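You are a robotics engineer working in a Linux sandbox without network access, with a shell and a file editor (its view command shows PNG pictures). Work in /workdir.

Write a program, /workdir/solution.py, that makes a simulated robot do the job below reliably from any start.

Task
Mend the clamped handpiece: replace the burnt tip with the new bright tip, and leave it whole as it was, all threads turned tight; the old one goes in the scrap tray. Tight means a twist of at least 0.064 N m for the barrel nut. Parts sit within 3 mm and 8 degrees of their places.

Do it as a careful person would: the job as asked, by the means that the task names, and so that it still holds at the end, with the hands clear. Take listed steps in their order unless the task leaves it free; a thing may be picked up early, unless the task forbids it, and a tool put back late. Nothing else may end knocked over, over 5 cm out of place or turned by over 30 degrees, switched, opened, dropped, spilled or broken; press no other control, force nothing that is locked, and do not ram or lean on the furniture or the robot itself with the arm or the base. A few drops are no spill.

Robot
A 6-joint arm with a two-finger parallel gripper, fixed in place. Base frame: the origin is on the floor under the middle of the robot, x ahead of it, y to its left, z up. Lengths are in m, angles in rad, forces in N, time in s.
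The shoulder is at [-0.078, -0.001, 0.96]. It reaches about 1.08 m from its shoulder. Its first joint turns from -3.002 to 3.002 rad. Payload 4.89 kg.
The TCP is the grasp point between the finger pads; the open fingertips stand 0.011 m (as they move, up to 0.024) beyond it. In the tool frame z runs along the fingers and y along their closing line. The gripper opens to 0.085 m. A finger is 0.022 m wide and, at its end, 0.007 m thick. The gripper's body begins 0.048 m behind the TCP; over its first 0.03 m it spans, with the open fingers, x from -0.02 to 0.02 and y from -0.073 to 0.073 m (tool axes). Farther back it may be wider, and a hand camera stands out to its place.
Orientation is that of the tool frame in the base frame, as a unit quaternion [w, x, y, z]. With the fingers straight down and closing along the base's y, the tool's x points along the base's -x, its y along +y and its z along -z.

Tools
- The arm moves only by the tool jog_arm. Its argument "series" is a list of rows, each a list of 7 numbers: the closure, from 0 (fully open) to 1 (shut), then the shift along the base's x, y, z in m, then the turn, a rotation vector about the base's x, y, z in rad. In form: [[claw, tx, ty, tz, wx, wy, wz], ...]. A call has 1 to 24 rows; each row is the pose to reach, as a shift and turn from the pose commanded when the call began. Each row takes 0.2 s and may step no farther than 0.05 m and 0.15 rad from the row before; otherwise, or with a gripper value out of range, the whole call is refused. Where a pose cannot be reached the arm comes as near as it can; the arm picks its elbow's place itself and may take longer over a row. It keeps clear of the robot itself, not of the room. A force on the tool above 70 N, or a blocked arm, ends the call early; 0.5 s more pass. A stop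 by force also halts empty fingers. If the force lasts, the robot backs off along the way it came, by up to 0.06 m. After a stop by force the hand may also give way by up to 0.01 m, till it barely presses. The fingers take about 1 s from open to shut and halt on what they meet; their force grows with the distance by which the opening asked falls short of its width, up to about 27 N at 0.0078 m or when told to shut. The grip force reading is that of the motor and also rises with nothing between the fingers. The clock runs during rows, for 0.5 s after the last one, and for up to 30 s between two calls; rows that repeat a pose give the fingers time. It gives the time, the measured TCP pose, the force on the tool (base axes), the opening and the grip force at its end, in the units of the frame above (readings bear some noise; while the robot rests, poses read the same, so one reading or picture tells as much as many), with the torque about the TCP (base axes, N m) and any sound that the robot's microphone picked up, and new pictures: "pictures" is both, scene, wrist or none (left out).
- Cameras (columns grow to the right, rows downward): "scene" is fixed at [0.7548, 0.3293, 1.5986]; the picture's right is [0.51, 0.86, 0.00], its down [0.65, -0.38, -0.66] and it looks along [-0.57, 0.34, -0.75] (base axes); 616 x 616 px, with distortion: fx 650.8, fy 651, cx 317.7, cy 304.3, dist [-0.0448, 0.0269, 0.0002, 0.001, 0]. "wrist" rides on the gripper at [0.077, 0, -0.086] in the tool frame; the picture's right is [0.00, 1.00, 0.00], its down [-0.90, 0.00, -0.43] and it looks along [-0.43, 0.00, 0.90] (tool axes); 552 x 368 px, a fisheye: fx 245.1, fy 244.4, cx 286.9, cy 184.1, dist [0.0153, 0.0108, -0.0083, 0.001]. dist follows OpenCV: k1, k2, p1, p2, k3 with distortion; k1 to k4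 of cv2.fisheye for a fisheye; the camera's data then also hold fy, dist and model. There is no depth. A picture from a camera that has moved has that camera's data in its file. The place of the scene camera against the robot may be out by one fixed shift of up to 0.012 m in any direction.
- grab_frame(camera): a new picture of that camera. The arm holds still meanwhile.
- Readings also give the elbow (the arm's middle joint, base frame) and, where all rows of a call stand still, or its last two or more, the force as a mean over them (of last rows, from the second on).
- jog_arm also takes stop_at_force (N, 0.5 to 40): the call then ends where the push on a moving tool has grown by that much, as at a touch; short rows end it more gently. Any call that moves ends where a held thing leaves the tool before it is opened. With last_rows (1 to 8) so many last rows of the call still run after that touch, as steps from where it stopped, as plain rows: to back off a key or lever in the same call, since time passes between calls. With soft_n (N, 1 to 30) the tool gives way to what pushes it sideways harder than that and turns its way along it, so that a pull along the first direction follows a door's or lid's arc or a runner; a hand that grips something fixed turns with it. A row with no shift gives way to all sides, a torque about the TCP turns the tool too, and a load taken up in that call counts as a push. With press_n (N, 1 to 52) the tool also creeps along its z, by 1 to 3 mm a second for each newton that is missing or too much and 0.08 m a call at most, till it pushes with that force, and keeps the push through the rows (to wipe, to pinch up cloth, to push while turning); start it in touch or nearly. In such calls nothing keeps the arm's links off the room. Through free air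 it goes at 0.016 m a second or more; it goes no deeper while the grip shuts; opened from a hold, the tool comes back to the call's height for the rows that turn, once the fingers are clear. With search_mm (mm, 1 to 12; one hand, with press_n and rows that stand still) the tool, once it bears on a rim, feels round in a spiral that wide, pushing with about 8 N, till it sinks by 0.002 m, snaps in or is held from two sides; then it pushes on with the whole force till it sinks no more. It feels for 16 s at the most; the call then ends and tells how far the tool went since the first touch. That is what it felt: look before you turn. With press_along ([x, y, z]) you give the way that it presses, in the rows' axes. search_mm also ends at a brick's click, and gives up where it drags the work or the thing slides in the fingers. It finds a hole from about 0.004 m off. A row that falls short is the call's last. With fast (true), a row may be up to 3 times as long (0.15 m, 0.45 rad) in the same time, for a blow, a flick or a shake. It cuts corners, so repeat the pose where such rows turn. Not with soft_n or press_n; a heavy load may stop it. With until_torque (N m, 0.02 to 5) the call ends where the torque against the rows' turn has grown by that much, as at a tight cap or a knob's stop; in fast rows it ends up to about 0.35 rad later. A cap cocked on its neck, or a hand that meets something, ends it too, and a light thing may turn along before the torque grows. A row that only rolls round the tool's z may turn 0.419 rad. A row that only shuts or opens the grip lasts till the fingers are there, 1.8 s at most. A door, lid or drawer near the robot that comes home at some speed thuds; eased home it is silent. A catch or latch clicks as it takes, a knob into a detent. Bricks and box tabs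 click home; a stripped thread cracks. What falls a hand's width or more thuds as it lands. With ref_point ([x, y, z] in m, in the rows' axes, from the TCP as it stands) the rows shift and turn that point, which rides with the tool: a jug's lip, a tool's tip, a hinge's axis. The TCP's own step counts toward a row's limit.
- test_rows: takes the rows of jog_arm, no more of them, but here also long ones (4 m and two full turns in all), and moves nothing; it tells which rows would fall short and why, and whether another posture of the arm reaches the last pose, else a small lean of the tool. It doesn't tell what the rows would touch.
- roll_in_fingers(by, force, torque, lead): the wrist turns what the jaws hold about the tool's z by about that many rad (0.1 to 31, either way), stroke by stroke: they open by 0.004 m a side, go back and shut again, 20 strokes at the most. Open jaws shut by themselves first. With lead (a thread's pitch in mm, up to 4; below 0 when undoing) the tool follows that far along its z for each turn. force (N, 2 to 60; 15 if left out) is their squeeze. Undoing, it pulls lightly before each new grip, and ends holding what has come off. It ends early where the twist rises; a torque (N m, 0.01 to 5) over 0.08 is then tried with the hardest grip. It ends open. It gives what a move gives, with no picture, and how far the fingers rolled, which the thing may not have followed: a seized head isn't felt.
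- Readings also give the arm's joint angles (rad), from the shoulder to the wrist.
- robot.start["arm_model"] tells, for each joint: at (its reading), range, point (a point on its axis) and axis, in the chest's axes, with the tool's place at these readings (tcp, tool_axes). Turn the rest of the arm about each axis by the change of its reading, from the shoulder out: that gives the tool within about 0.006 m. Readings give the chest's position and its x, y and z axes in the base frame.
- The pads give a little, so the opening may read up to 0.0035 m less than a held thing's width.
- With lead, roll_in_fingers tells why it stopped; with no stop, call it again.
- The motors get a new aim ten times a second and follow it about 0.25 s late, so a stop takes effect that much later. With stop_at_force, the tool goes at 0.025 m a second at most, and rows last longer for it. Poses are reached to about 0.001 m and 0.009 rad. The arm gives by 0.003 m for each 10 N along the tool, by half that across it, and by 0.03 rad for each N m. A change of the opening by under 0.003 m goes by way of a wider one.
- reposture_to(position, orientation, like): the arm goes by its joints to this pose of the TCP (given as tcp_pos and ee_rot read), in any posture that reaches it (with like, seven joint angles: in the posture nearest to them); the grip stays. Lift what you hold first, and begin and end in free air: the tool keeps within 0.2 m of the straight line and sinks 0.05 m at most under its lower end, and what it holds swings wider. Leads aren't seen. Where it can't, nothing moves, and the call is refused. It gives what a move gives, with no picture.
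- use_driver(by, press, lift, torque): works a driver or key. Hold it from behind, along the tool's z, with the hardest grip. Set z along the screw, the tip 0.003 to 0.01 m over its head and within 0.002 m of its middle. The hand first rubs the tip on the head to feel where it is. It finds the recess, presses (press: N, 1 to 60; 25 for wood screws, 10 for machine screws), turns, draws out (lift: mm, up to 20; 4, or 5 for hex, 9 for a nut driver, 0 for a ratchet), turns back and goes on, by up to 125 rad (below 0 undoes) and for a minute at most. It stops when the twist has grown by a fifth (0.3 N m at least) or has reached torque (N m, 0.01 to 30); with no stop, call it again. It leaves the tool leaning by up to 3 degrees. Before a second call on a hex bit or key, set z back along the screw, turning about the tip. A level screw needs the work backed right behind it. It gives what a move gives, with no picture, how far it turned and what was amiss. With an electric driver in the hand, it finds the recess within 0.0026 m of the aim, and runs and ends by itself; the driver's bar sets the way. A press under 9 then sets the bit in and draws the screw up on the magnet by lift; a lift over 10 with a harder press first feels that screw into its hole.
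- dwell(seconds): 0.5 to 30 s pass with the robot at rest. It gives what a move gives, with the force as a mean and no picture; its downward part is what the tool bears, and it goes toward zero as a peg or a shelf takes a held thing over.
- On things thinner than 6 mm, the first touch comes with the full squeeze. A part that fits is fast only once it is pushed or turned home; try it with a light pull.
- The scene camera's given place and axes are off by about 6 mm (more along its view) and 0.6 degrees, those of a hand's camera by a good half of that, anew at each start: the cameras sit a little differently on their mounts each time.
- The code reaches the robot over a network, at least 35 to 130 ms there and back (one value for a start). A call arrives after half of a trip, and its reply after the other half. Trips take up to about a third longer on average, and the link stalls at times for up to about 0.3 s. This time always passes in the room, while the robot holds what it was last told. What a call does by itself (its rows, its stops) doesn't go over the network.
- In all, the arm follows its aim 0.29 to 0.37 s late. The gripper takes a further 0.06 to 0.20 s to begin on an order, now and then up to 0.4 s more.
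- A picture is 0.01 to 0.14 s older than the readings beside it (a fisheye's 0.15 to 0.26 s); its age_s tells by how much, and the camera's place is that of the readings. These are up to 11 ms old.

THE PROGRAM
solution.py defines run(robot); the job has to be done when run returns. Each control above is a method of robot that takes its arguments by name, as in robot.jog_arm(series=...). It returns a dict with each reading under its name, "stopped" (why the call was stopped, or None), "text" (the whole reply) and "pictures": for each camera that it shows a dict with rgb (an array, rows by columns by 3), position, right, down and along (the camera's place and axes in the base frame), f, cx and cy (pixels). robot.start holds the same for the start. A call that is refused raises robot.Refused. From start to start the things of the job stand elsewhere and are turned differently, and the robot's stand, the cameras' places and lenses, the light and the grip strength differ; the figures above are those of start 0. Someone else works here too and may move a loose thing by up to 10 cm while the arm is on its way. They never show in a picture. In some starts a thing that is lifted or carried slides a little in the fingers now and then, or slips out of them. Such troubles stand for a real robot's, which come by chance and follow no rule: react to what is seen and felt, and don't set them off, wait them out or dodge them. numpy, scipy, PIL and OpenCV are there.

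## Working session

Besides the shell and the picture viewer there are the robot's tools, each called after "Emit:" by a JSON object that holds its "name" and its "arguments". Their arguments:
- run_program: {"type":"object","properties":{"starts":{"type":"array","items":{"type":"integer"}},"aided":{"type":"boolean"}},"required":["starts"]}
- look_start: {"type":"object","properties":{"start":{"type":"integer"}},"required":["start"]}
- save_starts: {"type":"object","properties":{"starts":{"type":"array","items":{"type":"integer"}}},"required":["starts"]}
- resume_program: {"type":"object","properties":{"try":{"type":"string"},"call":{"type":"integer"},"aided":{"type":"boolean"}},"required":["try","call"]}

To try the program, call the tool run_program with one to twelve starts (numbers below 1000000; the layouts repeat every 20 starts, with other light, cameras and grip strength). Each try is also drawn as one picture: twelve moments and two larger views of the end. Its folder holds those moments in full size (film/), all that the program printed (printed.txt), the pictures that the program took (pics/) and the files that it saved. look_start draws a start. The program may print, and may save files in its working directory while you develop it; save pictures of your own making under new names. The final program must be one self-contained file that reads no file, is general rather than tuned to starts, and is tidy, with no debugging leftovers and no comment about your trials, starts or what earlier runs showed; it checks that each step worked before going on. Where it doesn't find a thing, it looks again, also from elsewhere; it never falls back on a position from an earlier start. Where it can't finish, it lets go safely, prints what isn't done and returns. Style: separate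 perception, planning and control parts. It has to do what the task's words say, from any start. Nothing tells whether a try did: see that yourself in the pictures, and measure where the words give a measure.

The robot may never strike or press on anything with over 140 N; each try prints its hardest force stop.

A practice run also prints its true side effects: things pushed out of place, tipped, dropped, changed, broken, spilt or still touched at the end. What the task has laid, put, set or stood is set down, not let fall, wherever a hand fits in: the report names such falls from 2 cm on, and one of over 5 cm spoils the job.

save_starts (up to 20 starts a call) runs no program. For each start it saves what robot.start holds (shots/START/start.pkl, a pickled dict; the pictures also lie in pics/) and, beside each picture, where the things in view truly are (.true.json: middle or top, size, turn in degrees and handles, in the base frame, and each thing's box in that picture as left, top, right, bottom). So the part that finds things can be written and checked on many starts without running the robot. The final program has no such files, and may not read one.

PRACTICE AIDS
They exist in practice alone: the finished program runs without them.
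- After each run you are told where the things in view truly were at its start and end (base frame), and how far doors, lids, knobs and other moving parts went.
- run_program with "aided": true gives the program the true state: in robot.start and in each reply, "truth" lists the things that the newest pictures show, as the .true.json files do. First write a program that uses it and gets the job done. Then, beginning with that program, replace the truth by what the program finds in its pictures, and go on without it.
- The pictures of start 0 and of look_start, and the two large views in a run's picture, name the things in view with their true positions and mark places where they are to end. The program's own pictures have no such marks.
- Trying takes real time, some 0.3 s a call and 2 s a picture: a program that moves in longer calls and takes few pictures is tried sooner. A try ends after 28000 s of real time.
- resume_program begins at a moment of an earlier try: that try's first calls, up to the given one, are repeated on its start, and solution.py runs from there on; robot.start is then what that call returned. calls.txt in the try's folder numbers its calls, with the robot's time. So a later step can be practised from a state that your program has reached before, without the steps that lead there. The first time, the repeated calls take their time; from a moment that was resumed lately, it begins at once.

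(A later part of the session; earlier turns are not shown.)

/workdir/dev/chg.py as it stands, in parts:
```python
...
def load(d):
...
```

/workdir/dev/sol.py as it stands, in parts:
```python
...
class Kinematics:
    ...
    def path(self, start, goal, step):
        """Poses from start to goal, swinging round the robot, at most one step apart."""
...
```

```bash
cd /workdir && cat src/2_planning.py
```

```text
# ------------------------------------------------------------------------------------------
# Planning
# ------------------------------------------------------------------------------------------
HAND_DOWN = Rotation.from_rotvec([np.pi, 0, 0])
FULL_OPENING = 0.085
FINGER_REACH = 0.024            # from the TCP to the ends of nearly shut fingers
PINCH_REACH = 0.016             # from the TCP to where the pads bear on a part
FINGER_WIDTH = 0.022
ARM_RADIUS = 0.055
HOVER = 0.1                     # from where the hand takes a last look, to where it works
NARROW_OPENING = 0.014          # any wider, and the fingers might wedge in the tray
CLUTTER_HEIGHT = 0.06           # assumed of whatever else stands on the bench
ALL_ROUND = np.arange(24) * np.pi / 12
CROSS_ANGLES = (np.pi / 2, 1.2, 0.95)   # between the fingers and a part that is taken up lying
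LEAN_ANGLES = (0.0, -0.35, 0.35, -0.7)  # the same for one that stands; all but 0 are for tight places
TIGHT_PLAY = 0.012              # between the open fingers and a part, where room is short


@dataclass
class Pose:
    """A pose of the hand.

    yaw is the heading of the hand camera's side with the fingers straight down; lean is the
    rotation vector that then tips the hand over.
    """
    point: np.ndarray
    yaw: float
    lean: np.ndarray = field(default_factory=lambda: np.zeros(3))

    @property
    def rotation(self):
        return Rotation.from_rotvec(self.lean) * Rotation.from_rotvec(self.yaw * UP) * HAND_DOWN

    @property
    def axis(self):
        """The way the fingers point."""
        return self.rotation.apply(UP)

    @property
    def leans(self):
        return np.linalg.norm(self.lean) > 0.15

    def at(self, point):
        return Pose(np.asarray(point, float), self.yaw, self.lean)

    def raised(self, height):
        return self.at(self.point + height * UP)

    def backed(self, distance):
        return self.at(self.point - distance * self.axis)

    @staticmethod
    def of(point, rotation):
        turn_axis = np.cross(-UP, rotation.apply(UP))
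        tilt = np.arctan2(np.linalg.norm(turn_axis), -rotation.apply(UP)[2])
        lean = turn_axis * tilt / max(np.linalg.norm(turn_axis), 1e-9)
        upright = Rotation.from_rotvec(-lean) * rotation
        return Pose(np.asarray(point, float), bearing(upright.apply([1, 0, 0])), lean)


def lean_toward(direction, tilt):
    """The lean that tips the top of the hand toward a heading."""
    return np.cross(UP, heading(direction)) * tilt


@dataclass(frozen=True)
class Grip:
    """How a part is held: at an angle to the fingers, between their pads or across their ends.

    With a positive angle, the part's foot is on the hand camera's side.
    """
    part: Part
    angle: float = 0.0
    play: float = 0.022

    @property
    def crosswise(self):
        return abs(self.angle) >= min(CROSS_ANGLES)

    @property
    def thickness(self):
        """Of the part, where the fingers bear on it."""
        return 2 * self.part.radius(self.part.waist if self.crosswise else 0.0)

    @property
    def opening(self):
        """Of the fingers that go about the part."""
        return self.thickness + self.play

    def pose(self, placed):
        """The hand's pose that goes with this place of the part."""
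        lean = lean_toward(placed.yaw, self.angle - placed.tilt)
        if not self.crosswise:
            pinch = self.part.hang - PINCH_REACH + FINGER_WIDTH / 2 * abs(np.sin(self.angle))
            return Pose(placed.along(pinch), placed.yaw, lean).backed(PINCH_REACH)
        corner = np.array([-np.sign(self.angle) * FINGER_WIDTH / 2, 0, FINGER_REACH])
        to_axis = np.sign(self.angle) * np.array([np.cos(self.angle), 0, -np.sin(self.angle)])
        waist = Pose(placed.along(self.part.waist), placed.yaw, lean)
        return waist.at(waist.point - waist.rotation.apply(corner + (self.thickness / 2 - 0.0005) * to_axis))


class Kinematics:
    """What the arm can reach, and the ways between poses that keep its last joint in range."""

    def __init__(self, start):
        model = start['arm_model']
        points = np.array(model['point']) + start['chest position']
        tcp = np.array(model['tcp']) + start['chest position']
        lateral, wrist_axis, tool_axis = (np.array(model['axis'][n]) for n in (1, 5, 6))
        self.base = points[0]
        self.side_offset = (points[5] - points[0]) @ lateral
        self.upper_arm, self.forearm = np.linalg.norm(np.cross(points[3:5] - points[[1, 3]], lateral), axis=1)
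        self.wrist_offset = (points[5] - points[6]) @ wrist_axis
        self.hand_length = (tcp - points[5]) @ tool_axis
        self.most_pitch = model['range'][4][1] - 0.1
        self.most_roll = model['range'][6][1] - 0.3

    def facing(self, pose):
        """The first joint's angle at a pose."""
        wrist = pose.point - self.hand_length * pose.axis - self.base
        return bearing(wrist) - np.arcsin(min(1.0, self.side_offset / np.hypot(*wrist[:2])))

    def neutral_yaw(self, point):
        """The yaw that has the last joint in the middle of its range."""
        return self.facing(Pose(point, 0.0)) + np.pi

    def inward(self, pose):
        """The second wrist joint's axis; it is the shorter, the nearer the wrist is to locking."""
        return np.cross(heading(self.facing(pose) + np.pi / 2), pose.axis)

    def wrist_point(self, pose):
        """Where the axes of the first two wrist joints meet."""
        inward = self.inward(pose)
        return pose.point - self.hand_length * pose.axis + self.wrist_offset * inward / np.linalg.norm(inward)

    def wrist(self, pose):
        """The first wrist joint's distance outward and height, from the shoulder."""
        offset = self.wrist_point(pose) - self.base
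        return offset @ heading(self.facing(pose)), offset[2]

    def forearm_pitch(self, pose):
        """The forearm's angle from the upright."""
        span = np.hypot(*self.wrist(pose))
        cosine = (span ** 2 + self.forearm ** 2 - self.upper_arm ** 2) / (2 * span * self.forearm)
        return np.arctan2(*self.wrist(pose)) + np.arccos(np.clip(cosine, -1, 1))

    def arm_balls(self, pose):
        """The wrist and the forearm as balls: rows of x, y, z and radius."""
        facing, pitch, wrist = self.facing(pose), self.forearm_pitch(pose), self.wrist_point(pose)
        forearm_end = wrist - self.side_offset * heading(facing + np.pi / 2)
        elbow = forearm_end - self.forearm * (np.sin(pitch) * heading(facing) + np.cos(pitch) * UP)
        centres = np.vstack([np.linspace(pose.point - self.hand_length * pose.axis, wrist, 3),
                             np.linspace(wrist, forearm_end, 4), np.linspace(forearm_end, elbow, 9)])
        return np.column_stack([centres, np.full(len(centres), ARM_RADIUS)])

    def shortfall(self, pose):
        """How far a pose lies beyond easy reach; negative within it."""
        return np.hypot(*self.wrist(pose)) - (self.upper_arm + self.forearm - 0.012)

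    def can_take(self, pose):
        """Whether a pose is within reach and within the ranges of the wrist's joints."""
        sine = np.linalg.norm(self.inward(pose))
        if sine < 0.5 or self.shortfall(pose) > 0:
            return False
        roll = np.arccos(np.clip(pose.rotation.apply([1, 0, 0]) @ self.inward(pose) / sine, -1, 1))
        pitch = self.forearm_pitch(pose) + np.arctan2(pose.axis @ heading(self.facing(pose)), -pose.axis[2])
        return roll < self.most_roll and pitch < self.most_pitch

    def within_reach(self, pose):
        """The pose, drawn toward the robot as far as it takes to reach it."""
        while self.shortfall(pose) > 0 and level_distance(pose.point, self.base) > 0.3:
            pose = pose.at(pose.point - 0.005 * heading(bearing(pose.point - self.base)))
        return pose

    def path(self, start, goal, step):
        """Poses from start to goal, swinging round the robot, at most one step apart."""
        def coordinates(pose):
            offset = pose.point - self.base
            middle = self.facing(pose) + np.pi
            return np.array([np.hypot(*offset[:2]), bearing(offset), offset[2],
                             middle + wrapped(pose.yaw - middle), *pose.lean])

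        a, b = coordinates(start), coordinates(goal)
        length = np.linalg.norm([b[0] - a[0], max(a[0], b[0]) * (b[1] - a[1]), b[2] - a[2]])
        turn = abs(b[3] - a[3]) + np.linalg.norm(b[4:] - a[4:])
        count = max(1, int(np.ceil(max(length / step, turn / 0.13))))
        return [Pose(self.base + c[0] * heading(c[1]) + c[2] * UP, c[3], c[4:])
                for c in np.linspace(a, b, count + 1)[1:]]


def hand_balls(pose, opening):
    """The hand above its fingertips as balls: rows of x, y, z and radius."""
    half = opening / 2
    one_side = [(0, half + 0.003, 0.0, 0.012), (0, half + 0.02, -0.03, 0.018), (0, 0.052, -0.07, 0.024),
                (-0.043, 0.012, -0.1, 0.022)]
    middle = [(0, 0, -0.075, 0.025), (0.055, 0, -0.12, 0.012), (0.083, 0, -0.102, 0.023)]
    body = [(0, 0, -z, 0.043) for z in (0.125, 0.16, 0.2)]
    balls = np.array(one_side + [(x, -y, z, r) for x, y, z, r in one_side] + middle + body)
    return np.column_stack([pose.point + pose.rotation.apply(balls[:, :3]), balls[:, 3]])


def fingertip_balls(pose, opening):
    """The fingers' last stretch as balls: rows of x, y, z and radius."""
    centres = list(product((-0.007, 0, 0.007), np.array([-1, 1]) * (opening / 2 + 0.0035), (0.008, 0.02)))
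    return np.column_stack([pose.point + pose.rotation.apply(centres), np.full(len(centres), 0.004)])


def clearance(balls, columns):
    """The least gap between balls and upright columns, which are rows of x, y, radius and top."""
    beside = np.linalg.norm(balls[:, None, :2] - columns[:, :2], axis=-1) - columns[:, 2]
    above = balls[:, None, 2] - columns[:, 3]
    gaps = np.where(np.maximum(beside, above) > 0, np.hypot(beside.clip(0), above.clip(0)), np.maximum(beside, above))
    return float((gaps - balls[:, 3:]).min(initial=np.inf))


class Workplace:
    """What is known of the bench and the things on it, and the poses that follow from that."""

    def __init__(self, kinematics, clamp, views):
        self.kinematics = kinematics
        self.clamp = clamp
        self.bench = clamp.point[2] - SCREW_HEIGHT
        self.axis = at_height(clamp.point, self.bench)
        self.safe_height = self.bench + HANDPIECE_TOP + NUT.length + FINGER_REACH + 0.008
        self.map = BenchMap(views, self.axis)
        self.tray = self.rack = None
        self.loose = {}             # the places of the parts that are on the bench or the rack
        self.misses = []            # the points at which a part was seen but not got
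        for view in reversed(views):
            self.tray = self.tray or find_tray(view, self.bench, self.axis, 0.25)
            self.rack = self.rack or find_loaded_rack(view, self.bench, self.axis, 0.25)
        for thing, size in self.oblongs():
            if thing is not self.clamp:
                self.map.count_as_bare(thing, size)
        if self.rack is not None:
            self.loose[NEW_TIP] = Placed(peg_feet(self.rack)[0])

    def oblongs(self):
        """The clamp's plate, the tray and the rack, as far as they have been seen, with their sizes."""
        things = (self.clamp, PLATE_SIZE), (self.tray, TRAY_SIZE), (self.rack, RACK_SIZE)
        return [(thing, size) for thing, size in things if thing]

    def sight(self, part, view, near, radius):
        """The place of a loose part as a view shows it, which is noted; or None."""
        rack = find_loaded_rack(view, self.bench, near, radius) if part is NEW_TIP else None
        return self.note_on_rack(rack) if rack else self.sight_off_rack(part, view, near, radius, 0.5)

    def follow(self, part, view, placed):
        """The place of a loose part measured anew close to where it was, which is noted; or None."""
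        if placed.tilt == 0 and placed.point[2] > self.bench + RACK_HEIGHT - 0.001:
            rack = follow_rack(view, self.rack)
            return rack and self.note_on_rack(rack)
        return self.sight_off_rack(part, view, placed.point, 0.015, 0.33)

    def sight_off_rack(self, part, view, near, radius, least_overlap):
        on_bench = find_part(view, part, self.map, near, radius, partial(self.covered, part), least_overlap)
        return self.note(part, on_bench or self.tray and find_in_tray(view, self.tray, part))

    def note_on_rack(self, rack):
        self.rack = rack
        return self.note(NEW_TIP, Placed(peg_feet(rack)[0]))

    def note(self, part, placed):
        if placed is not None:
            self.loose[part] = placed
        return placed

    def note_miss(self, part):
        """Give up a sighting that came to nothing; the second time at one point, for good."""
        point = self.loose.pop(part).along(part.length / 2)
        if any(level_distance(point, earlier) < 0.006 for earlier in self.misses):
            self.map.rule_out(point)
        self.misses.append(point)

    def on_axis(self, height):
        """The upright pose on the handpiece's axis, at a height above the bench."""
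        return Pose(self.axis + height * UP, self.kinematics.neutral_yaw(self.axis))

    def above(self, pose, extra_height=0.0):
        """The nearest pose above this one from which the hand passes over everything."""
        return self.kinematics.within_reach(pose.at(at_height(pose.point, self.safe_height + extra_height)))

    def columns(self, apart_from):
        """The things that the hand has to keep clear of, but for the one at this place."""
        things = [(self.axis, HANDLE_RADIUS, HANDPIECE_TOP), (self.axis, JAW_REACH, JAW_TOP),
                  (self.axis, KNOB_REACH, KNOB_TOP)]
        things += [(placed.point, part.radius(), part.length + RACK_HEIGHT)
                   for part, placed in self.loose.items() if placed.tilt == 0]
        return np.array([(point[0], point[1], radius, self.bench + top) for point, radius, top in things
                         if level_distance(point, apart_from) > 0.025]).reshape(-1, 4)

    def clutter(self):
        """Columns for the broad things on the map, other than those of the job."""
        points = self.map.points[::5, ::5][ndimage.binary_erosion(self.map.cluttered, iterations=3)[::5, ::5]]
        for thing, _ in self.oblongs():
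            points = points[np.linalg.norm(points[:, :2] - thing.point[:2], axis=1) > 0.055]
        return np.column_stack([points[:, :2], np.full((len(points), 2), [0.005, self.bench + CLUTTER_HEIGHT])])

    def ledges(self):
        """Columns for the low things on which a fingertip might land."""
        plan, columns = self.map.plan, []
        for thing, size in self.oblongs():
            hollow = plan.inside(thing, size, -0.004) & (thing is self.tray)
            columns += [(x, y, 0.001, thing.point[2]) for x, y, _ in plan.points[plan.inside(thing, size, 0) & ~hollow]]
        return np.array(columns)

    def covered(self, apart_from, plan):
        """The cells of a plan in which the known things show, other than one part."""
        heights = np.linspace(0, HANDPIECE_TOP, 50)
        radii = np.select([heights < KNOB_TOP, heights < JAW_TOP], [KNOB_REACH, JAW_REACH], HANDLE_RADIUS)
        cells = plan.hidden_by(Placed(self.axis).along(heights), radii)
        for part, placed in self.loose.items():
            if part is not apart_from:
                along = np.linspace(0, part.length, 20)
                cells |= plan.hidden_by(placed.along(along), part.radius(along) + 0.002)
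        for thing, size in self.oblongs():
            top = replace(thing, point=plan.view.on_level(thing.point, self.bench))
            cells |= plan.inside(thing, size, 0.002) | plan.inside(top, size, 0.007 if thing is self.tray else 0.003)
        return cells

    def way_in(self, pose):
        """Poses on the way from the safe height down to a pose."""
        hover = pose.backed(HOVER)
        return self.kinematics.path(self.above(hover), hover, 0.03) + self.kinematics.path(hover, pose, 0.025)

    def room(self, pose, columns, opening):
        """The least gap that the hand and the arm leave on their way in to a pose."""
        steps = self.way_in(pose)
        arm = np.vstack([self.kinematics.arm_balls(step) for step in steps])
        hand = np.vstack([hand_balls(step, opening) for step in steps])
        over_clutter = arm[:, 2].min() - ARM_RADIUS - (self.bench + CLUTTER_HEIGHT)
        return min(clearance(arm, columns), clearance(hand, columns), over_clutter)

    def best_option(self, options, yaw_now, opening=None):
        """Of (grip, place of its part, cost) options, the one with most room and least turning.

        Returns the grip and the hand's pose.
        """
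        clutter = self.clutter()
        rated = []
        for grip, placed, cost in options:
            pose = grip.pose(placed)
            if not (self.kinematics.can_take(pose) and self.kinematics.can_take(pose.backed(HOVER / 2))):
                continue
            room = self.room(pose, self.columns(placed.point), opening or grip.opening)
            if room > 0.003:
                neutral = self.kinematics.neutral_yaw(pose.point)
                cost += 0.001 * abs(wrapped(pose.yaw - neutral) - wrapped(yaw_now - neutral))
                cost += 0.5 * max(self.kinematics.shortfall(pose.backed(HOVER)), 0)
                cost -= 0.3 * min(clearance(hand_balls(pose, opening or grip.opening), clutter), 0.01)
                rated.append((min(room, 0.025) - cost, grip, pose))
        if not rated:
            raise Unfinished('the hand has no room there')
        return max(rated, key=lambda entry: entry[0])[1:]

    def grasp(self, part, placed, yaw_now):
        """The grip and the pose in which to take a part that stands or lies."""
        holds = self.lying_holds(part, placed) if placed.tilt else standing_holds(part, placed, yaw_now)
        ledges, options = self.ledges(), []
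        for grip, held, cost in holds:
            gap = clearance(fingertip_balls(grip.pose(held), grip.opening), ledges)
            options.append((grip, held, cost + 20 * max(0.002 - gap, 0)))
        return self.best_option(options, yaw_now)

    def lying_holds(self, part, placed):
        """The ways to take a lying part: (grip, place to which the fingers turn it, cost)."""
        for angle, sign in product(CROSS_ANGLES, (1, -1)):
            cost = 0.03 * (np.pi / 2 - angle) + 0.05 * (not self.suits(Grip(part, sign * angle)))
            for skew in (0, 0.25, -0.25, 0.5, -0.5):
                turned = Placed(np.zeros(3), placed.yaw + skew + (0 if sign > 0 else np.pi), sign * placed.tilt)
                turned.point = placed.along(part.waist) - turned.along(part.waist)
                yield Grip(part, sign * angle, TIGHT_PLAY + FINGER_WIDTH * abs(skew)), turned, cost + 0.02 * abs(skew)

    def suits(self, grip):
        """Whether a part in this grip can be brought to where it belongs."""
        try:
            return grip.part is OLD_TIP or (grip.angle >= 0 and self.seat_pose(grip) is not None)
        except Unfinished:
            return False

    def bench_pose(self, grip, spot, yaw_now):
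        """The pose that stands a held part on a spot, or lays it there to be taken either way round."""
        if not grip.crosswise:
            places = [Placed(spot, yaw_now + turn) for turn in ALL_ROUND]
        else:
            yaws = self.kinematics.neutral_yaw(spot) + np.array([-0.5, 0.5]) * np.pi
            tilt = np.sign(grip.angle) * grip.part.lying_tilt
            places = [lying_about(spot + grip.part.radius() * UP, grip.part, yaw, tilt) for yaw in yaws]
        return self.best_option([(grip, placed, 0.0) for placed in places], yaw_now)[1]

    def tray_pose(self, grip, yaw_now):
        """The pose that rests a held tip on the tray's floor, tilted to lie down along the tray."""
        options = []
        tilts = [np.pi / 2, -np.pi / 2, grip.angle] if grip.crosswise else [0.55, -0.55, 0.3, -0.3]
        tilts = [tilt for tilt in tilts if tilt * grip.angle >= 0]
        for tilt, end, skew in product(tilts, (0, np.pi), (0, -0.5, 0.5)):
            floor = at_height(self.tray.point, self.bench + TRAY_FLOOR + grip.part.radius() * abs(np.sin(tilt)))
            placed = lying_about(floor, grip.part, self.tray.yaw + end + skew, tilt)
            options.append((grip, placed, 0.008 * abs(skew) - 0.02 * abs(tilt)))
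        return self.best_option(options, yaw_now, NARROW_OPENING)[1]

    def seat_pose(self, grip):
        """The pose that has a held part on its seat on the handpiece."""
        upright = self.on_axis(grip.part.seat)
        options = [(grip, Placed(upright.point, upright.yaw + turn), 0.02 * abs(turn))
                   for turn in np.linspace(-0.9, 0.9, 7)]
        return self.best_option(options, upright.yaw)[1]

    def free_spots(self):
        """Bare places near the handpiece where a part can stand, best first."""
        points, room = self.map.points[::3, ::3].reshape(-1, 3), self.map.room[::3, ::3].ravel()
        for thing in (self.tray, self.rack, *self.loose.values()):
            if thing is not None:
                room = np.minimum(room, np.linalg.norm(points[:, :2] - thing.point[:2], axis=1) - 0.04)
        distance = np.linalg.norm(points - self.axis, axis=1)
        score = np.where((distance > 0.1) & (room > 0.022), np.minimum(room, 0.07) - 0.25 * distance, -np.inf)
        spots = []
        for index in np.argsort(-score)[:np.isfinite(score).sum()]:
            point = points[index]
            if all(level_distance(point, spot) > 0.04 for spot in spots) and len(spots) < 6:
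                if self.kinematics.shortfall(Pose(at_height(point, self.safe_height), 0.0)) < 0:
                    spots.append(point)
        return spots


def standing_holds(part, placed, yaw_now):
    """The ways to take a standing part: (grip, its place headed for that grip, cost)."""
    for angle, turn in product(LEAN_ANGLES, ALL_ROUND):
        grip, cost = (Grip(part, angle, TIGHT_PLAY), 0.035 + 0.02 * abs(angle)) if angle else (Grip(part), 0.0)
        yield grip, replace(placed, yaw=yaw_now + turn), cost


def lying_about(middle, part, yaw, tilt):
    """The place of a tilted part that has its middle at a point once it has lain down."""
    return Placed(middle + np.sign(tilt) * (part.length / 2 - 0.002) * heading(yaw), yaw, tilt)
```

```bash
cd /workdir && cat src/3_control.py src/4_job.py
```

```text
# ------------------------------------------------------------------------------------------
# Control
# ------------------------------------------------------------------------------------------
class Slipped(Exception):
    """The held part has left the fingers."""


class Arm:
    """The robot's motions, in terms of poses."""
    ROWS_PER_CALL = 22

    def __init__(self, robot):
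        self.robot = robot
        self.reading = robot.start
        self.kinematics = Kinematics(robot.start)
        self.mount = np.zeros(6)
        self.closure = 0.0
        self.grip = None            # how the part in the fingers is held, if there is one

    @property
    def pose(self):
        w, x, y, z = self.reading['ee_rot']
        return Pose.of(self.reading['tcp_pos'], Rotation.from_quat([x, y, z, w]))

    @property
    def width(self):
        return self.reading['gripper_width']

    def jog(self, poses, **options):
        """Pass through poses in one call. Returns why it stopped early, or ''."""
        now = self.pose
        rows = [[self.closure, *(pose.point - now.point), *(pose.rotation * now.rotation.inv()).as_rotvec()]
                for pose in poses]
        self.reading = self.robot.jog_arm(series=np.array(rows).tolist(), **options)
        stopped = self.reading['stopped'] or ''
        if self.grip and stopped:
            self.reading = self.robot.dwell(seconds=0.5)
        if self.grip and self.width < self.grip.part.least_width:
            raise Slipped(f'the {self.grip.part.name} slipped out of the fingers')
        return stopped

    def move(self, goal, step=0.045, **options):
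        """Go to a pose. Returns whether the arm got through without being stopped."""
        for _ in range(40):
            path = self.kinematics.path(self.pose, goal, step)
            if self.jog(path[:self.ROWS_PER_CALL], **options):
                return False
            if len(path) <= self.ROWS_PER_CALL:
                return True
        return False

    def go(self, goal, step=0.045):
        """Go to a pose through free air."""
        if not (self.move(goal, step) or self.move(goal, 0.01, stop_at_force=10)):
            raise Unfinished('the arm is blocked')
        if np.linalg.norm(self.pose.point - goal.point) > 0.02:
            raise Unfinished('the arm cannot reach')

    def settle(self, goal, tolerance=0.0006):
        """Correct the hand's small errors of place at a pose that it has come to."""
        for _ in range(8):
            error = goal.point - self.pose.point
            tilt = np.linalg.norm(goal.lean - self.pose.lean)
            if np.hypot(*error[:2]) < tolerance and abs(error[2]) < 0.001 and tilt < 0.01:
                return
            self.move(goal.at(goal.point - 0.2 * error), stop_at_force=10)

    def approach(self, goal, force=8):
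        """Go the last stretch to a pose warily. Returns False if the hand met something."""
        if not self.move(goal, 0.005, stop_at_force=force):
            return False
        self.settle(goal)
        return True

    def feel_down(self, goal):
        """Creep down toward a pose till the hand or its load touches. Returns whether it did."""
        last_touch = np.inf
        for _ in range(4):
            if self.move(goal, 0.0005, stop_at_force=2.5):
                return False
            if last_touch - self.pose.point[2] < 0.001:
                break
            last_touch = self.pose.point[2]
        return True

    def search(self, radius_mm):
        """Press the held part down, feeling for the seat that takes it. Returns whether it sank."""
        return 'sank' in self.jog([self.pose] * 3, press_n=5.5, search_mm=radius_mm, press_along=[0, 0, -1])

    def open(self, opening):
        self.grip = None
        self.closure = 1 - opening / FULL_OPENING
        self.jog([self.pose] * 3)

    def ease(self):
        self.open(self.width + 0.0035)

    def release(self, opening):
        """Let the part settle between the fingers, and then open them as far as asked."""
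        self.ease()
        self.open(opening)

    def close(self, grip):
        """Shut the fingers if a light pinch feels the part between them. Returns whether it did."""
        self.open(0.75 * grip.thickness)
        if not 0.87 * grip.thickness < self.width < grip.thickness + 0.0025:
            return False
        self.ease()                 # fingers that have halted squeeze no harder
        self.grip, self.closure = grip, 1.0
        self.jog([self.pose] * 3)
        return True

    def roll(self, angle, force=20, **options):
        """Turn the nut along its thread. Returns the angle turned and why that ended, or ''."""
        lead = THREAD_PITCH_MM if angle > 0 else -THREAD_PITCH_MM
        self.reading = self.robot.roll_in_fingers(by=angle, force=force, lead=lead, **options)
        self.grip = Grip(NUT) if self.width < Grip(NUT).thickness + 0.0025 else None
        self.closure = 1.0 if self.grip else 1 - self.width / FULL_OPENING
        return abs(self.reading.get('fingers rolled', 0.0)), self.reading['stopped'] or ''

    def look(self):
        """The hand camera's view, taken once the arm is at rest."""
        self.jog([self.pose] * 2)
        view = View(self.robot.grab_frame(camera='wrist')['pictures']['wrist'], self.mount)
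        fingertip = self.pose.point + self.pose.rotation.apply([0.011, 0, FINGER_REACH])
        view.blind_row = view.project(fingertip)[1] - 10
        return view

    def look_at_scene(self):
        return View(self.robot.grab_frame(camera='scene')['pictures']['scene'])


# ------------------------------------------------------------------------------------------
# The job
# ------------------------------------------------------------------------------------------
SNUG_TORQUE = 0.11              # N m; tells that the nut is close to the end of its thread
FINAL_TORQUE = 0.2              # N m; brings it against that end, well past the 0.064 asked for
THREAD_ANGLE = 2 * np.pi * THREAD_LENGTH * 1000 / THREAD_PITCH_MM
ATTEMPTS = 8


class Job:
    def __init__(self, robot):
        self.arm = Arm(robot)
        self.kinematics = self.arm.kinematics
        self.scene = View(robot.start['pictures']['scene'])
        self.place = None
        self.last_seen = {}         # for each part, the point about which to look for it
        self.undone = []

    # -- getting about -----------------------------------------------------------------------

    def withdraw(self):
        """Draw the hand back from where it worked, the way it came; what it holds is first lifted."""
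        pose = self.arm.pose
        self.arm.go(pose.raised(0.03) if self.arm.grip else pose.backed(0.03), 0.004)
        self.arm.go(self.kinematics.within_reach(pose.backed(HOVER)), 0.03)

    def rise(self):
        """Take the hand up to where it passes over everything, and set it upright."""
        pose = self.arm.pose
        if pose.point[2] < self.place.safe_height - 0.012:
            self.arm.go(self.place.above(pose))
        if pose.leans:
            self.arm.go(self.place.above(Pose(pose.point, pose.yaw)))

    def go_over(self, pose, extra_height=0.0):
        """Travel at a safe height to above a pose."""
        self.rise()
        self.arm.go(self.place.above(Pose(pose.point, pose.yaw), extra_height))
        if pose.leans:
            self.arm.go(self.place.above(pose, extra_height))

    def hover_at(self, pose):
        """Travel to where the fingers point at a pose from a short way off."""
        hover = self.kinematics.within_reach(pose.backed(HOVER))
        self.go_over(hover)
        self.arm.go(hover)

    # -- looking -----------------------------------------------------------------------------

    def look_over(self, point, yaw=None, extra_height=0.0):
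        """A view from above a point."""
        if yaw is None:
            neutral = self.kinematics.neutral_yaw(point)
            yaw = neutral + np.clip(wrapped(self.arm.pose.yaw - neutral), -2, 2)
        self.go_over(Pose(point - 0.05 * heading(yaw), yaw), extra_height)
        return self.arm.look()

    def views_about(self, point):
        """Views of the bench about a point: from above it, then from all round."""
        yield self.look_over(point)
        neutral = self.kinematics.neutral_yaw(point)
        for turn in (0, -np.pi / 2, np.pi / 2):
            yield self.look_over(point + 0.08 * heading(neutral + turn), neutral + turn, 0.04)
        yield self.look_over(point - 0.08 * heading(neutral), neutral, 0.04)

    def locate(self, find, near, confirm=False):
        """What find(view, near, radius) finds about a place, or None.

        What is seen from afar is looked at from above; with confirm, only that sighting counts.
        """
        for view in self.views_about(near):
            found = find(view, near, 0.25)
            if found is not None and level_distance(found.point, view.position) > 0.06:
                found = find(self.look_over(found.point), found.point, 0.12) or (None if confirm else found)
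            if found is not None:
                return found
        return None

    def locate_tray(self, loaded=False):
        """Look for the tray, or only for one with a tip in it. Returns whether it is seen."""
        def find(view, near, radius):
            tray = find_tray(view, self.place.bench, near, radius)
            self.place.tray = tray or self.place.tray
            return tray if tray is not None and (not loaded or tray_holds_tip(view, tray)) else None

        near = self.place.tray.point if self.place.tray else self.place.axis
        return self.locate(find, near, confirm=True) is not None

    def locate_part(self, part):
        """The place of a part that is on the bench or the rack, or None."""
        return self.locate(partial(self.place.sight, part), self.last_seen[part])

    # -- survey ------------------------------------------------------------------------------

    def first_sight_of_clamp(self):
        """Find the clamp with the hand camera, where the scene camera suggests or by a sweep."""
        height = max(self.arm.pose.point[2], USUAL_BENCH_HEIGHT + 0.35)

        def clamp_below(point):
            yaw = self.kinematics.neutral_yaw(point)
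            pose = Pose(at_height(point - 0.07 * heading(yaw), height), yaw)
            self.arm.go(self.kinematics.within_reach(pose))
            view = self.arm.look()
            for patch in clamp_candidates(view, point, 0.4):
                clamp = find_screws(view, patch, 0.035, 0.15)
                if clamp is not None:
                    return clamp
            return None

        base = at_height(self.kinematics.base, USUAL_BENCH_HEIGHT + SCREW_HEIGHT)
        for fresh in (False, True):
            for point in clamp_candidates(self.arm.look_at_scene() if fresh else self.scene, base, 1.0):
                clamp = clamp_below(point)
                if clamp is not None:
                    return clamp
        seen_from_scene = self.scene.on_level(self.scene.position + self.scene.axes[:, 2], base[2])
        for turn in (0, 0.35, -0.35, 0.7, -0.7, 1.05, -1.05):
            clamp = clamp_below(base + 0.65 * heading(bearing(seen_from_scene - base) + turn))
            if clamp is not None:
                return clamp
        raise Unfinished('the clamp is not to be seen')

    def survey(self):
        """Measure the hand camera's mount and the handpiece's place, and map the bench."""
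        clamp = self.first_sight_of_clamp()
        neutral = self.kinematics.neutral_yaw(clamp.point)
        square = neutral + wrapped(clamp.yaw - neutral, np.pi / 2)
        above = clamp.point + (HANDPIECE_TOP + 0.045) * UP
        views = []
        for extra_height in (0.0, 0.03, 0.06):
            for turn, tilt in ((-1, 0), (-1, 0.45), (0, 0), (1, 0.45), (1, 0)):
                point = above + extra_height * UP + tilt * (0.045 * UP - 0.09 * heading(neutral))
                pose = Pose(point, square + turn * np.pi / 2, lean_toward(neutral, tilt))
                self.arm.go(self.kinematics.within_reach(pose))
                views.append(self.arm.look())
            mount, measured, agreeing = calibrate(views, clamp)
            if agreeing >= 5:
                break
        else:
            raise Unfinished('the views of the clamp do not agree')
        self.arm.mount = mount
        self.place = place = Workplace(self.kinematics, measured, [view.remounted(mount) for view in views])
        self.last_seen = {NUT: place.axis, OLD_TIP: place.axis,
                          NEW_TIP: place.rack.point if place.rack else place.axis}

    # -- parts on the bench ------------------------------------------------------------------

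    @contextmanager
    def minding_slips(self):
        """If the held part slips away, note where, and go on after the block."""
        try:
            yield
        except Slipped as slip:
            print(f'Note: {slip}.')
            self.last_seen[self.arm.grip.part] = self.arm.pose.point
            self.arm.open(NARROW_OPENING)

    def take_hold(self, grip, pose):
        """Bring the fingers about a part and shut them on it; if it is not there, draw back."""
        arm = self.arm
        arm.open(grip.opening)
        if not grip.crosswise:
            about_it = arm.approach(pose)
        else:
            about_it = arm.approach(pose.backed(0.003)) and arm.feel_down(pose.backed(-0.005))
            arm.go(arm.pose.backed(0.001))
        if about_it and arm.close(grip):
            return True
        arm.open(grip.opening)
        self.withdraw()
        return False

    def take_up(self, part, expected):
        """Lift a loose part, once a close look shows it where it is expected. Returns whether it came."""
        place, arm = self.place, self.arm
        for _ in range(3):
            try:
                grip, pose = place.grasp(part, expected, arm.pose.yaw)
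            except Unfinished:
                return False
            arm.open(grip.opening)
            self.hover_at(pose)
            placed = place.follow(part, arm.look(), expected)
            if placed is None:
                return False
            if placed.agrees_with(expected):
                break
            expected = placed
        else:
            return False
        if not self.take_hold(grip, pose.at(pose.point + placed.along(part.waist) - expected.along(part.waist))):
            return False
        del place.loose[part]
        self.withdraw()
        return True

    def pick_up(self, part):
        """Find a loose part and lift it, held so that it can go where it belongs. Returns whether it is."""
        for _ in range(ATTEMPTS):
            placed = self.locate_part(part)
            if placed is None:
                break
            if not self.take_up(part, placed):
                self.place.note_miss(part)
            elif self.place.suits(self.arm.grip):
                return True
            else:
                self.put_aside()
        return False

    def set_down(self, pose, opening):
        """Lower the held part till it rests, which should be at about this pose, and leave it."""
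        arm = self.arm
        self.last_seen[arm.grip.part] = pose.point
        arm.go(pose.backed(0.06))
        arm.move(pose.backed(0.008), 0.004, stop_at_force=4)
        if not arm.feel_down(pose.backed(-0.015)):
            raise Unfinished(f'the {arm.grip.part.name} found nothing to rest on')
        arm.release(opening)
        self.withdraw()

    def put_aside(self):
        """Set the held part down on a bare spot of the bench."""
        grip = self.arm.grip
        for spot in self.place.free_spots():
            pose = self.place.bench_pose(grip, spot, self.arm.pose.yaw)
            if is_bare(self.look_over(spot, pose.yaw), spot, 0.02):
                self.hover_at(pose)
                self.set_down(pose, grip.opening)
                return
        raise Unfinished(f'there is no bare spot for the {grip.part.name}')

    def lay_in_tray(self):
        """Lay the held tip in the tray, once two looks in a row show the tray at one place."""
        place, arm = self.place, self.arm
        earlier = None
        for _ in range(ATTEMPTS):
            if not self.locate_tray():
                raise Unfinished('the scrap tray is not to be seen')
            pose = place.tray_pose(arm.grip, arm.pose.yaw)
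            self.hover_at(pose)
            other = follow_tray(arm.look(), place.tray) or earlier
            if other is not None and level_distance(other.point, place.tray.point) < 0.005:
                self.set_down(pose, NARROW_OPENING)
                return
            earlier = place.tray
        raise Unfinished('the scrap tray does not stay in place')

    # -- parts on the handpiece --------------------------------------------------------------

    def grip_on_axis(self, part, depth=0.0):
        """Take hold of a part on its seat, or so deep below. Returns whether it is there."""
        pose = self.place.on_axis(part.seat - depth + part.hang)
        self.go_over(pose)
        return self.take_hold(Grip(part), pose)

    def lift_off_axis(self):
        """Draw the held part up off the handpiece without prying. Returns whether it came."""
        top = Pose(at_height(self.place.axis, self.place.safe_height), self.arm.pose.yaw)
        for height in np.arange(self.arm.pose.point[2], top.point[2] - 0.012, 0.025):
            stage = top.at(at_height(top.point, min(top.point[2], height + 0.025)))
            if not self.arm.move(stage, 0.003, stop_at_force=12):
                return False
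        return True

    def thread_on(self):
        """Pass the held part down the handpiece to its seat and leave it there. Returns whether it went."""
        arm, grip = self.arm, self.arm.grip
        seated = self.place.seat_pose(grip)
        depth = grip.part.post_top - grip.part.seat
        self.go_over(seated)
        for radius_mm in (4, 4, 6):
            arm.settle(self.place.above(seated))
            arm.approach(seated.raised(depth + 0.008), force=4)
            sank = arm.search(radius_mm) or arm.search(radius_mm)
            down = arm.pose.point[2] < seated.point[2] + 0.8 * depth
            if sank and down and level_distance(arm.pose.point, seated.point) < grip.part.radius():
                self.last_seen[grip.part] = self.place.axis
                arm.release(grip.opening)
                self.withdraw()
                return True
            arm.go(self.place.above(arm.pose), 0.005)
        return False

    def fit(self, part):
        """Bring a loose part to its seat on the handpiece, and end with a fresh hold of it there."""
        for _ in range(ATTEMPTS):
            with self.minding_slips():
                if not self.pick_up(part):
                    raise Unfinished(f'the {part.name} could not be found and picked up')
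                if not self.thread_on():
                    self.put_aside()
                    continue
            if self.grip_on_axis(part):
                return
        raise Unfinished(f'the {part.name} does not go on the handpiece')

    def recentre(self, share):
        """Set the open fingers square about the nut again, when this share of its thread is engaged."""
        if self.arm.grip:
            self.arm.open(Grip(NUT).opening)
        self.arm.settle(self.place.on_axis(NUT.seat - np.clip(share, 0, 1) * THREAD_LENGTH + NUT.hang))

    def unscrew_nut(self):
        """Turn the nut in the fingers off its thread, and lift it off the handpiece."""
        turned, effort = 0.0, {}
        while turned < 3 * THREAD_ANGLE:
            angle, stopped = self.arm.roll(-31, **effort)
            turned += max(angle, 5.0)
            if self.arm.grip and self.lift_off_axis():
                return
            if stopped or turned > 1.3 * THREAD_ANGLE:
                effort = {'force': 40, 'torque': 0.3}
            self.recentre(1 - turned / THREAD_ANGLE)
        raise Unfinished('the barrel nut does not come off')

    def run_nut_down(self):
        """Turn the nut from the start of its thread. Returns whether it came snug at the end of it."""
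        turned = 0.0
        for _ in range(2 * ATTEMPTS):
            angle, stopped = self.arm.roll(31, torque=SNUG_TORQUE)
            turned += angle
            if 'rose to the torque' in stopped:
                return turned > 0.8 * THREAD_ANGLE
            if turned > 3 * THREAD_ANGLE:
                break
            self.recentre(turned / THREAD_ANGLE)
        return False

    def tighten_nut(self):
        """Screw the nut down and tight. Returns whether it is."""
        if not self.run_nut_down():
            return False
        for _ in range(3):          # the knurl's own twist on the fingers can end one turn early
            self.arm.roll(1.0, torque=FINAL_TORQUE)
        return True

    # -- the steps ---------------------------------------------------------------------------

    def take_nut_off(self):
        for attempt in range(ATTEMPTS):
            if not self.grip_on_axis(NUT, 0.0 if attempt else THREAD_LENGTH):
                break
            with self.minding_slips():
                self.unscrew_nut()
                self.put_aside()
                break
        if self.locate_part(NUT) is None:
            raise Unfinished('the barrel nut is not to be seen on the bench')

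    def scrap_old_tip(self):
        for _ in range(ATTEMPTS):
            with self.minding_slips():
                if self.grip_on_axis(OLD_TIP):
                    if not self.lift_off_axis():
                        raise Unfinished('the burnt tip does not come off the heater')
                elif not self.pick_up(OLD_TIP):
                    break
                self.lay_in_tray()
                if self.locate_tray(loaded=True):
                    return
        if not self.locate_tray(loaded=True):
            self.undone.append('bringing the burnt tip, which got lost, to the tray')

    def fit_new_tip(self):
        self.fit(NEW_TIP)
        if not self.arm.feel_down(self.arm.pose.raised(-0.006)):
            raise Unfinished('the bright tip does not rest on its seat')
        self.arm.release(Grip(NEW_TIP).opening)
        self.withdraw()

    def put_nut_back(self):
        for last_attempt in (False, False, True):
            self.fit(NUT)
            tight = self.tighten_nut()
            self.arm.open(Grip(NUT).opening)
            self.withdraw()
            if tight:
                return
            if not last_attempt:
                self.take_nut_off()
        raise Unfinished('the barrel nut does not turn tight')

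    def stand_clear(self):
        """Let go of what is held where it rests, and take the hand up out of the way."""
        arm = self.arm
        with self.minding_slips():
            on_handpiece = (level_distance(arm.pose.point, self.place.axis) < 0.03
                            and arm.pose.point[2] < self.place.safe_height - 0.03)
            if arm.grip and not on_handpiece:
                self.put_aside()
            if arm.grip:
                arm.release(arm.grip.opening)
        self.rise()


def run(robot):
    job = Job(robot)
    steps = [('finding the handpiece', job.survey),
             ('taking the barrel nut off', job.take_nut_off),
             ('scrapping the burnt tip', job.scrap_old_tip),
             ('fitting the bright tip', job.fit_new_tip),
             ('screwing the barrel nut tight', job.put_nut_back)]
    troubles = (Unfinished, Slipped, robot.Refused)
    for index, (_, step) in enumerate(steps):
        try:
            step()
        except troubles as trouble:
            print(f'Stopped: {trouble}.')
            job.undone += [name for name, _ in steps[index:]]
            break
    try:
        if job.place is not None:
            job.stand_clear()
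    except troubles as trouble:
        job.undone.append(f'taking the hand clear ({trouble})')
    if job.undone:
        print(f"Not done: {'; '.join(job.undone)}.")
    else:
        print('Done: the bright tip is fitted, the nut is tight and the burnt tip is in the tray.')
```

```bash
cd /workdir && cat dev/chg.py dev/exp_change.py inj.sh dbg.sh src/debug.py; ls dev runs | head -150; cp dev/solution_v035.py solution.py
```

```text
import sys; sys.path.insert(0,'dev')
from replay import *
PARTS={p.name:p for p in (NUT,NEW_TIP,OLD_TIP)}
def load(d):
    place,L=setup(d)
    mount,axis,log=pickle.load(open(d+'/log.pkl','rb'))
    refs=[mkview(p,mount,l) for n,w,p,t,l in log if w.endswith('survey>look')][-5:]
    ag=[(v,T) for n,(w,v,T,l) in L.items() if 'again_look' in w]
    sets=[]
    for i,part in zip(range(0,len(ag),5),(NUT,OLD_TIP,NEW_TIP)):
        T={}
        for v,t in ag[i:i+5]: T.update(t)
        sets.append((part,[v for v,t in ag[i:i+5]],T))
    return place,refs,sets
def change(view,ref,centre,radius,cell=0.0008,slack=3):
    now,then=Plan(view,centre,radius,cell),Plan(ref,centre,radius,cell)
    a,b=(np.log(cv2.GaussianBlur(p.rgb,(0,0),0.0007/cell)+15) for p in (now,then))
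    seen=now.seen&then.seen
    a-=np.median((a-b)[seen],axis=0) if seen.any() else 0
    k=np.ones((slack,slack))
    return now,np.maximum(a-cv2.dilate(b,k),cv2.erode(b,k)-a).max(-1)*seen
if __name__=='__main__':
    tiles=[]
    for d in sys.argv[1:]:
        place,refs,sets=load(d)
        part,views,T=sets[-1]
        for i in (0,1,2,4):
            plan,c=change(views[i],refs[i],place.axis+0.003*UP,0.125)
            im=np.uint8(np.clip(c*600,0,255))[...,None].repeat(3,-1)
            im=np.uint8(np.clip(im+0.35*plan.rgb*[1,1,0.3],0,255))
            tiles.append(label(im,f'{d[-2:]} {i} {np.linalg.norm(views[i].position-refs[i].position)*1000:.1f}'))
    mont(tiles,4)

# ---- data for the comparison of views (development only) ----
def _again(job, poses):
    job.rise(); job.arm.open(FULL_OPENING)
    job.go_over(poses[0])
    for pose in poses:
        job.arm.go(pose); again_look(job)
    job.rise()
def again_look(job):
    return job.arm.look()
def _let_fall(job, rng, other):
    arm, place = job.arm, job.place
    job.rise()
    way = bearing(other - place.axis) + rng.uniform(-0.35, 0.35)
    r = rng.uniform(0.035, 0.09) if rng.random() < 0.7 else rng.uniform(0.09, 0.15)
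    point = place.axis + r * heading(way)
    before = place.above(Pose(point - 0.02 * heading(way), arm.pose.yaw))
    arm.go(before)
    now = arm.pose
    speed = rng.uniform(0.0, 0.02)
    rows = [[0.6, *(speed * i * heading(way)), 0, 0, 0] for i in (1, 2, 3, 3, 3)]
    arm.reading = arm.robot.jog_arm(series=np.array(rows).tolist())
    print('INJECT', arm.grip.part.name, 'moving', np.round(arm.pose.point - place.axis, 3), 'after call', job.arm.robot.n)
    arm.grip = None; arm.closure = 0.6
def _run(robot):
    job = Job(robot); arm = job.arm
    poses = []; go = arm.go
    job_first = job.first_sight_of_clamp
    def first():
        c = job_first(); arm.go = lambda p, *a: (poses.append(p), go(p, *a))[1]; return c
    job.first_sight_of_clamp = first
    job.survey(); arm.go = go
    poses = poses[-5:]; place = job.place
    rng = np.random.default_rng(int(abs(place.axis[0]) * 1e7))
    job.undone = []
    try:
        job.grip_on_axis(NUT, THREAD_LENGTH); job.unscrew_nut()
        if rng.random() < 0.6: _let_fall(job, rng, place.free_spots()[0])
        else: job.put_aside()
        _again(job, poses)
        job.locate_part(NUT)
        job.grip_on_axis(OLD_TIP); job.lift_off_axis(); _let_fall(job, rng, place.tray.point); _again(job, poses)
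        job.pick_up(NEW_TIP); _let_fall(job, rng, place.rack.point); _again(job, poses)
    except (Unfinished, Slipped, KeyError) as e:
        print('exp stopped', repr(e))
#!/bin/bash
cd /workdir; ./dbg.sh; cat dev/inject.py >> solution.py; echo "$1" >> solution.py; python -m py_compile solution.py
#!/bin/bash
cd /workdir; ./build.sh dev/sol.py; cat dev/sol.py src/debug.py > solution.py


# ---- development only ----
import pickle, traceback
_SKIP = ('clock', 'tcp_pos', 'ee_rot', 'wrist_force', 'torque', 'gripper_width', 'finger_force', 'joint angles', 'elbow', 'chest', 'joints allow', 'mean force')
_LOG = []
_INHAND = False
_FILE = []
class _Spy:
    def __init__(self, robot):
        self._r = robot; self.start = robot.start; self.Refused = robot.Refused; self.n = 0
    def __getattr__(self, name):
        def call(**kw):
            inhand = _INHAND and name == 'jog_arm' and _JOBS and _JOBS[-1].arm.grip
            r = getattr(self._r, name)(**kw, **({'pictures': 'wrist'} if inhand else {})); self.n += 1
            where = '>'.join(f.name for f in traceback.extract_stack()[:-1] if f.name not in ('run', '_run', 'jog', '<module>', '_run_module_as_main', '_run_code', 'move', 'go', 'hooked'))[-70:]
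            opts = {k: v for k, v in kw.items() if k != 'series'}
            if name == 'grab_frame':
                _LOG.append((self.n, where, r['pictures'], r.get('truth'), self.last))
                tr = [(t['name'], t.get('centre', t.get('top')), t.get('yaw'), t.get('tilt')) for t in r.get('truth') or [] if t['name'] in ('barrel nut', 'burnt tip', 'bright tip', 'scrap')]
                _FILE.append(f'{self.n} {where} PIC {tr}')
            else:
                self.last = {k: r[k] for k in ('tcp_pos', 'ee_rot', 'gripper_width')}
                extra = [l for l in r['text'].split('\n') if not l.startswith(_SKIP)]
                _FILE.append(f"{self.n} {where} {opts or ''} t{r['clock']} p{r['tcp_pos']} F{r.get('mean force', r['wrist_force'])} w{r['gripper_width']} j7 {r['joint angles'][6]} g{r['finger_force']} {' '.join(extra)[:200]}")
                if inhand:
                    w, x, y, z = r['ee_rot']; R = Rotation.from_quat([x, y, z, w])
                    _LOG.append((self.n, where, r['pictures'], r.get('truth'), self.last))
                    for t in r.get('truth') or []:
                        if t['name'] in ('barrel nut', 'burnt tip', 'bright tip'):
                            d = R.inv().apply(np.array(t['centre']) - r['tcp_pos'])
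                            if np.linalg.norm(d) < 0.07:
                                _FILE[-1] += f" INHAND {t['name']} {np.round(d * 1000).astype(int).tolist()} tilt {t.get('tilt')}"
            return r
        return call
def debug_look(job):
    try:
        job.rise()
        for v in job.views_about(job.place.axis): pass
        job.arm.look_at_scene()
    except Exception as e:
        print('debug look failed', repr(e))
_run = run
_JOBS = []
_init = Job.__init__
def _spy_init(self, robot):
    _init(self, robot); _JOBS.append(self)
Job.__init__ = _spy_init
def run(robot):
    try:
        _run(_Spy(robot))
        if _JOBS[-1].undone: debug_look(_JOBS[-1])
    finally:
        j = _JOBS[-1]
        open('trace.txt', 'w').write('\n'.join(_FILE) + '\n')
        pickle.dump((j.arm.mount, j.place and j.place.axis, _LOG), open('log.pkl', 'wb'))
dev:
base.py
breakaway.py
brief.py
cam.py
chg.py
dump.py
exp_change.py
exp_drop.py
inject.py
load.py
mont.py
replay.py
seatcheck.py
sol.py
solution_v035.py
sub.py
summ.py
t_bound.py
t_cal.py
t_chg.py
t_clampgeo.py
t_drop_view.py
t_fall3.py
t_fallen.py
t_fallen2.py
t_near.py
t_plan.py
t_scene.py
t_stand.py
t_things.py
t_tray2.py
t_tray3.py
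t_tray4.py
t_tray5.py
t_x.py

runs:
002_start2
003_start2
004_start2
005_start2
006_start2
007_start2
008_start2
009_start2
010_start2
011_start2
012_start2
013_start2
016_start20
016_start21
016_start23
016_start24
016_start25
016_start26
016_start27
016_start28
016_start29
016_start30
017_start20
018_start20
019_start20
019_start21
020_start22
020_start23
020_start24
020_start25
021_start26
021_start27
021_start28
021_start29
021_start30
021_start31
021_start32
021_start33
021_start34
021_start35
021_start37
021_start38
022_start22
022_start23
022_start24
022_start26
022_start28
022_start31
022_start32
022_start34
023_start20
023_start21
023_start22
023_start23
023_start26
023_start27
023_start28
023_start31
023_start33
023_start34
023_start36
023_start39
024_start27
025_start20
025_start21
025_start22
025_start25
025_start26
025_start29
025_start32
025_start37
026_start20
026_start35
026_start38
027_start38
028_start38
029_start38
030_start38
031_start21
031_start25
032_start40
032_start41
032_start43
032_start44
032_start45
032_start46
032_start47
032_start48
032_start49
032_start50
032_start57
032_start58
033_start22
033_start42
033_start44
033_start49
034_start20
034_start21
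034_start23
034_start24
034_start26
034_start28
034_start31
034_start33
034_start36
034_start39
035_start60
035_start61
035_start62
035_start63
035_start64
035_start65
```

```bash
cd /workdir && cat dev/replay.py; python - <<'E'
import sys; sys.path.insert(0,'dev')
from chg import *
place,refs,sets=load('runs/'+sorted(__import__('os').listdir('runs'))[-1])
for part,views,T in sets: print(part.name, T.get(part.name))
E
ls runs | tail -24
```

```text
import sys,pickle,numpy as np,cv2,glob,time
sys.path.insert(0,'dev')
import sol
from sol import *
np.set_printoptions(precision=1,suppress=True,linewidth=200)
def mkview(pics,mount,last):
    v=View(pics['wrist'],mount)
    w,x,y,z=last['ee_rot']; R=Rotation.from_quat([x,y,z,w])
    v.blind_row=v.project(np.array(last['tcp_pos'])+R.apply([0.011,0,FINGER_REACH]))[1]-10
    return v
def setup(d):
    mount,axis,log=pickle.load(open(d+'/log.pkl','rb'))
    s=int(d.split('start')[1]); st=pickle.load(open(f'shots/{s%20+20}/start.pkl','rb'))
    sv=[mkview(p,mount,l) for n,w,p,t,l in log if w.endswith('survey>look')]
    yaw=next(s.yaw for s in (find_screws(v,axis+SCREW_HEIGHT*UP,0.01,0.02) for v in sv) if s)
    place=Workplace(Kinematics(st),Placed(axis+SCREW_HEIGHT*UP,yaw),sv)
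    return place,{n:(w,mkview(p,mount,l),{x['name']:x for x in t or []},l) for n,w,p,t,l in log if 'wrist' in p and w.endswith('look') and 'survey' not in w}
def crop(v,c,z,r=0.05,cell=0.0004):
    return np.clip(Plan(v,at_height(c,z),r,cell).rgb,0,255).astype(np.uint8)
def mont(tiles,cols,path='/tmp/m.png'):
    while len(tiles)%cols: tiles.append(tiles[0]*0)
    cv2.imwrite(path,np.vstack([np.hstack(tiles[i:i+cols]) for i in range(0,len(tiles),cols)])[...,::-1])
def label(im,t):
    im=im.copy(); cv2.putText(im,t,(3,12),0,0.4,(255,255,0),1); return im
barrel nut {'name': 'barrel nut', 'centre': [0.656, 0.058, 0.787], 'size': [0.018, 0.017, 0.054], 'yaw': 65.0, 'tilt': 0, 'foot_top_z': [0.76, 0.814]}
burnt tip {'name': 'burnt tip', 'centre': [0.613, 0.166, 0.799], 'size': [0.006, 0.006, 0.042], 'yaw': -9.0, 'tilt': 0, 'foot_top_z': [0.778, 0.82]}
bright tip {'name': 'bright tip', 'centre': [0.516, 0.066, 0.781], 'size': [0.006, 0.006, 0.042], 'yaw': -36.0, 'tilt': 0, 'foot_top_z': [0.76, 0.802]}
035_start69
035_start70
035_start71
036_start20
036_start21
036_start23
036_start24
036_start26
036_start28
036_start33
036_start36
036_start39
037_start20
037_start21
037_start22
037_start23
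037_start24
037_start25
037_start26
037_start27
037_start28
037_start29
037_start30
037_start31
```

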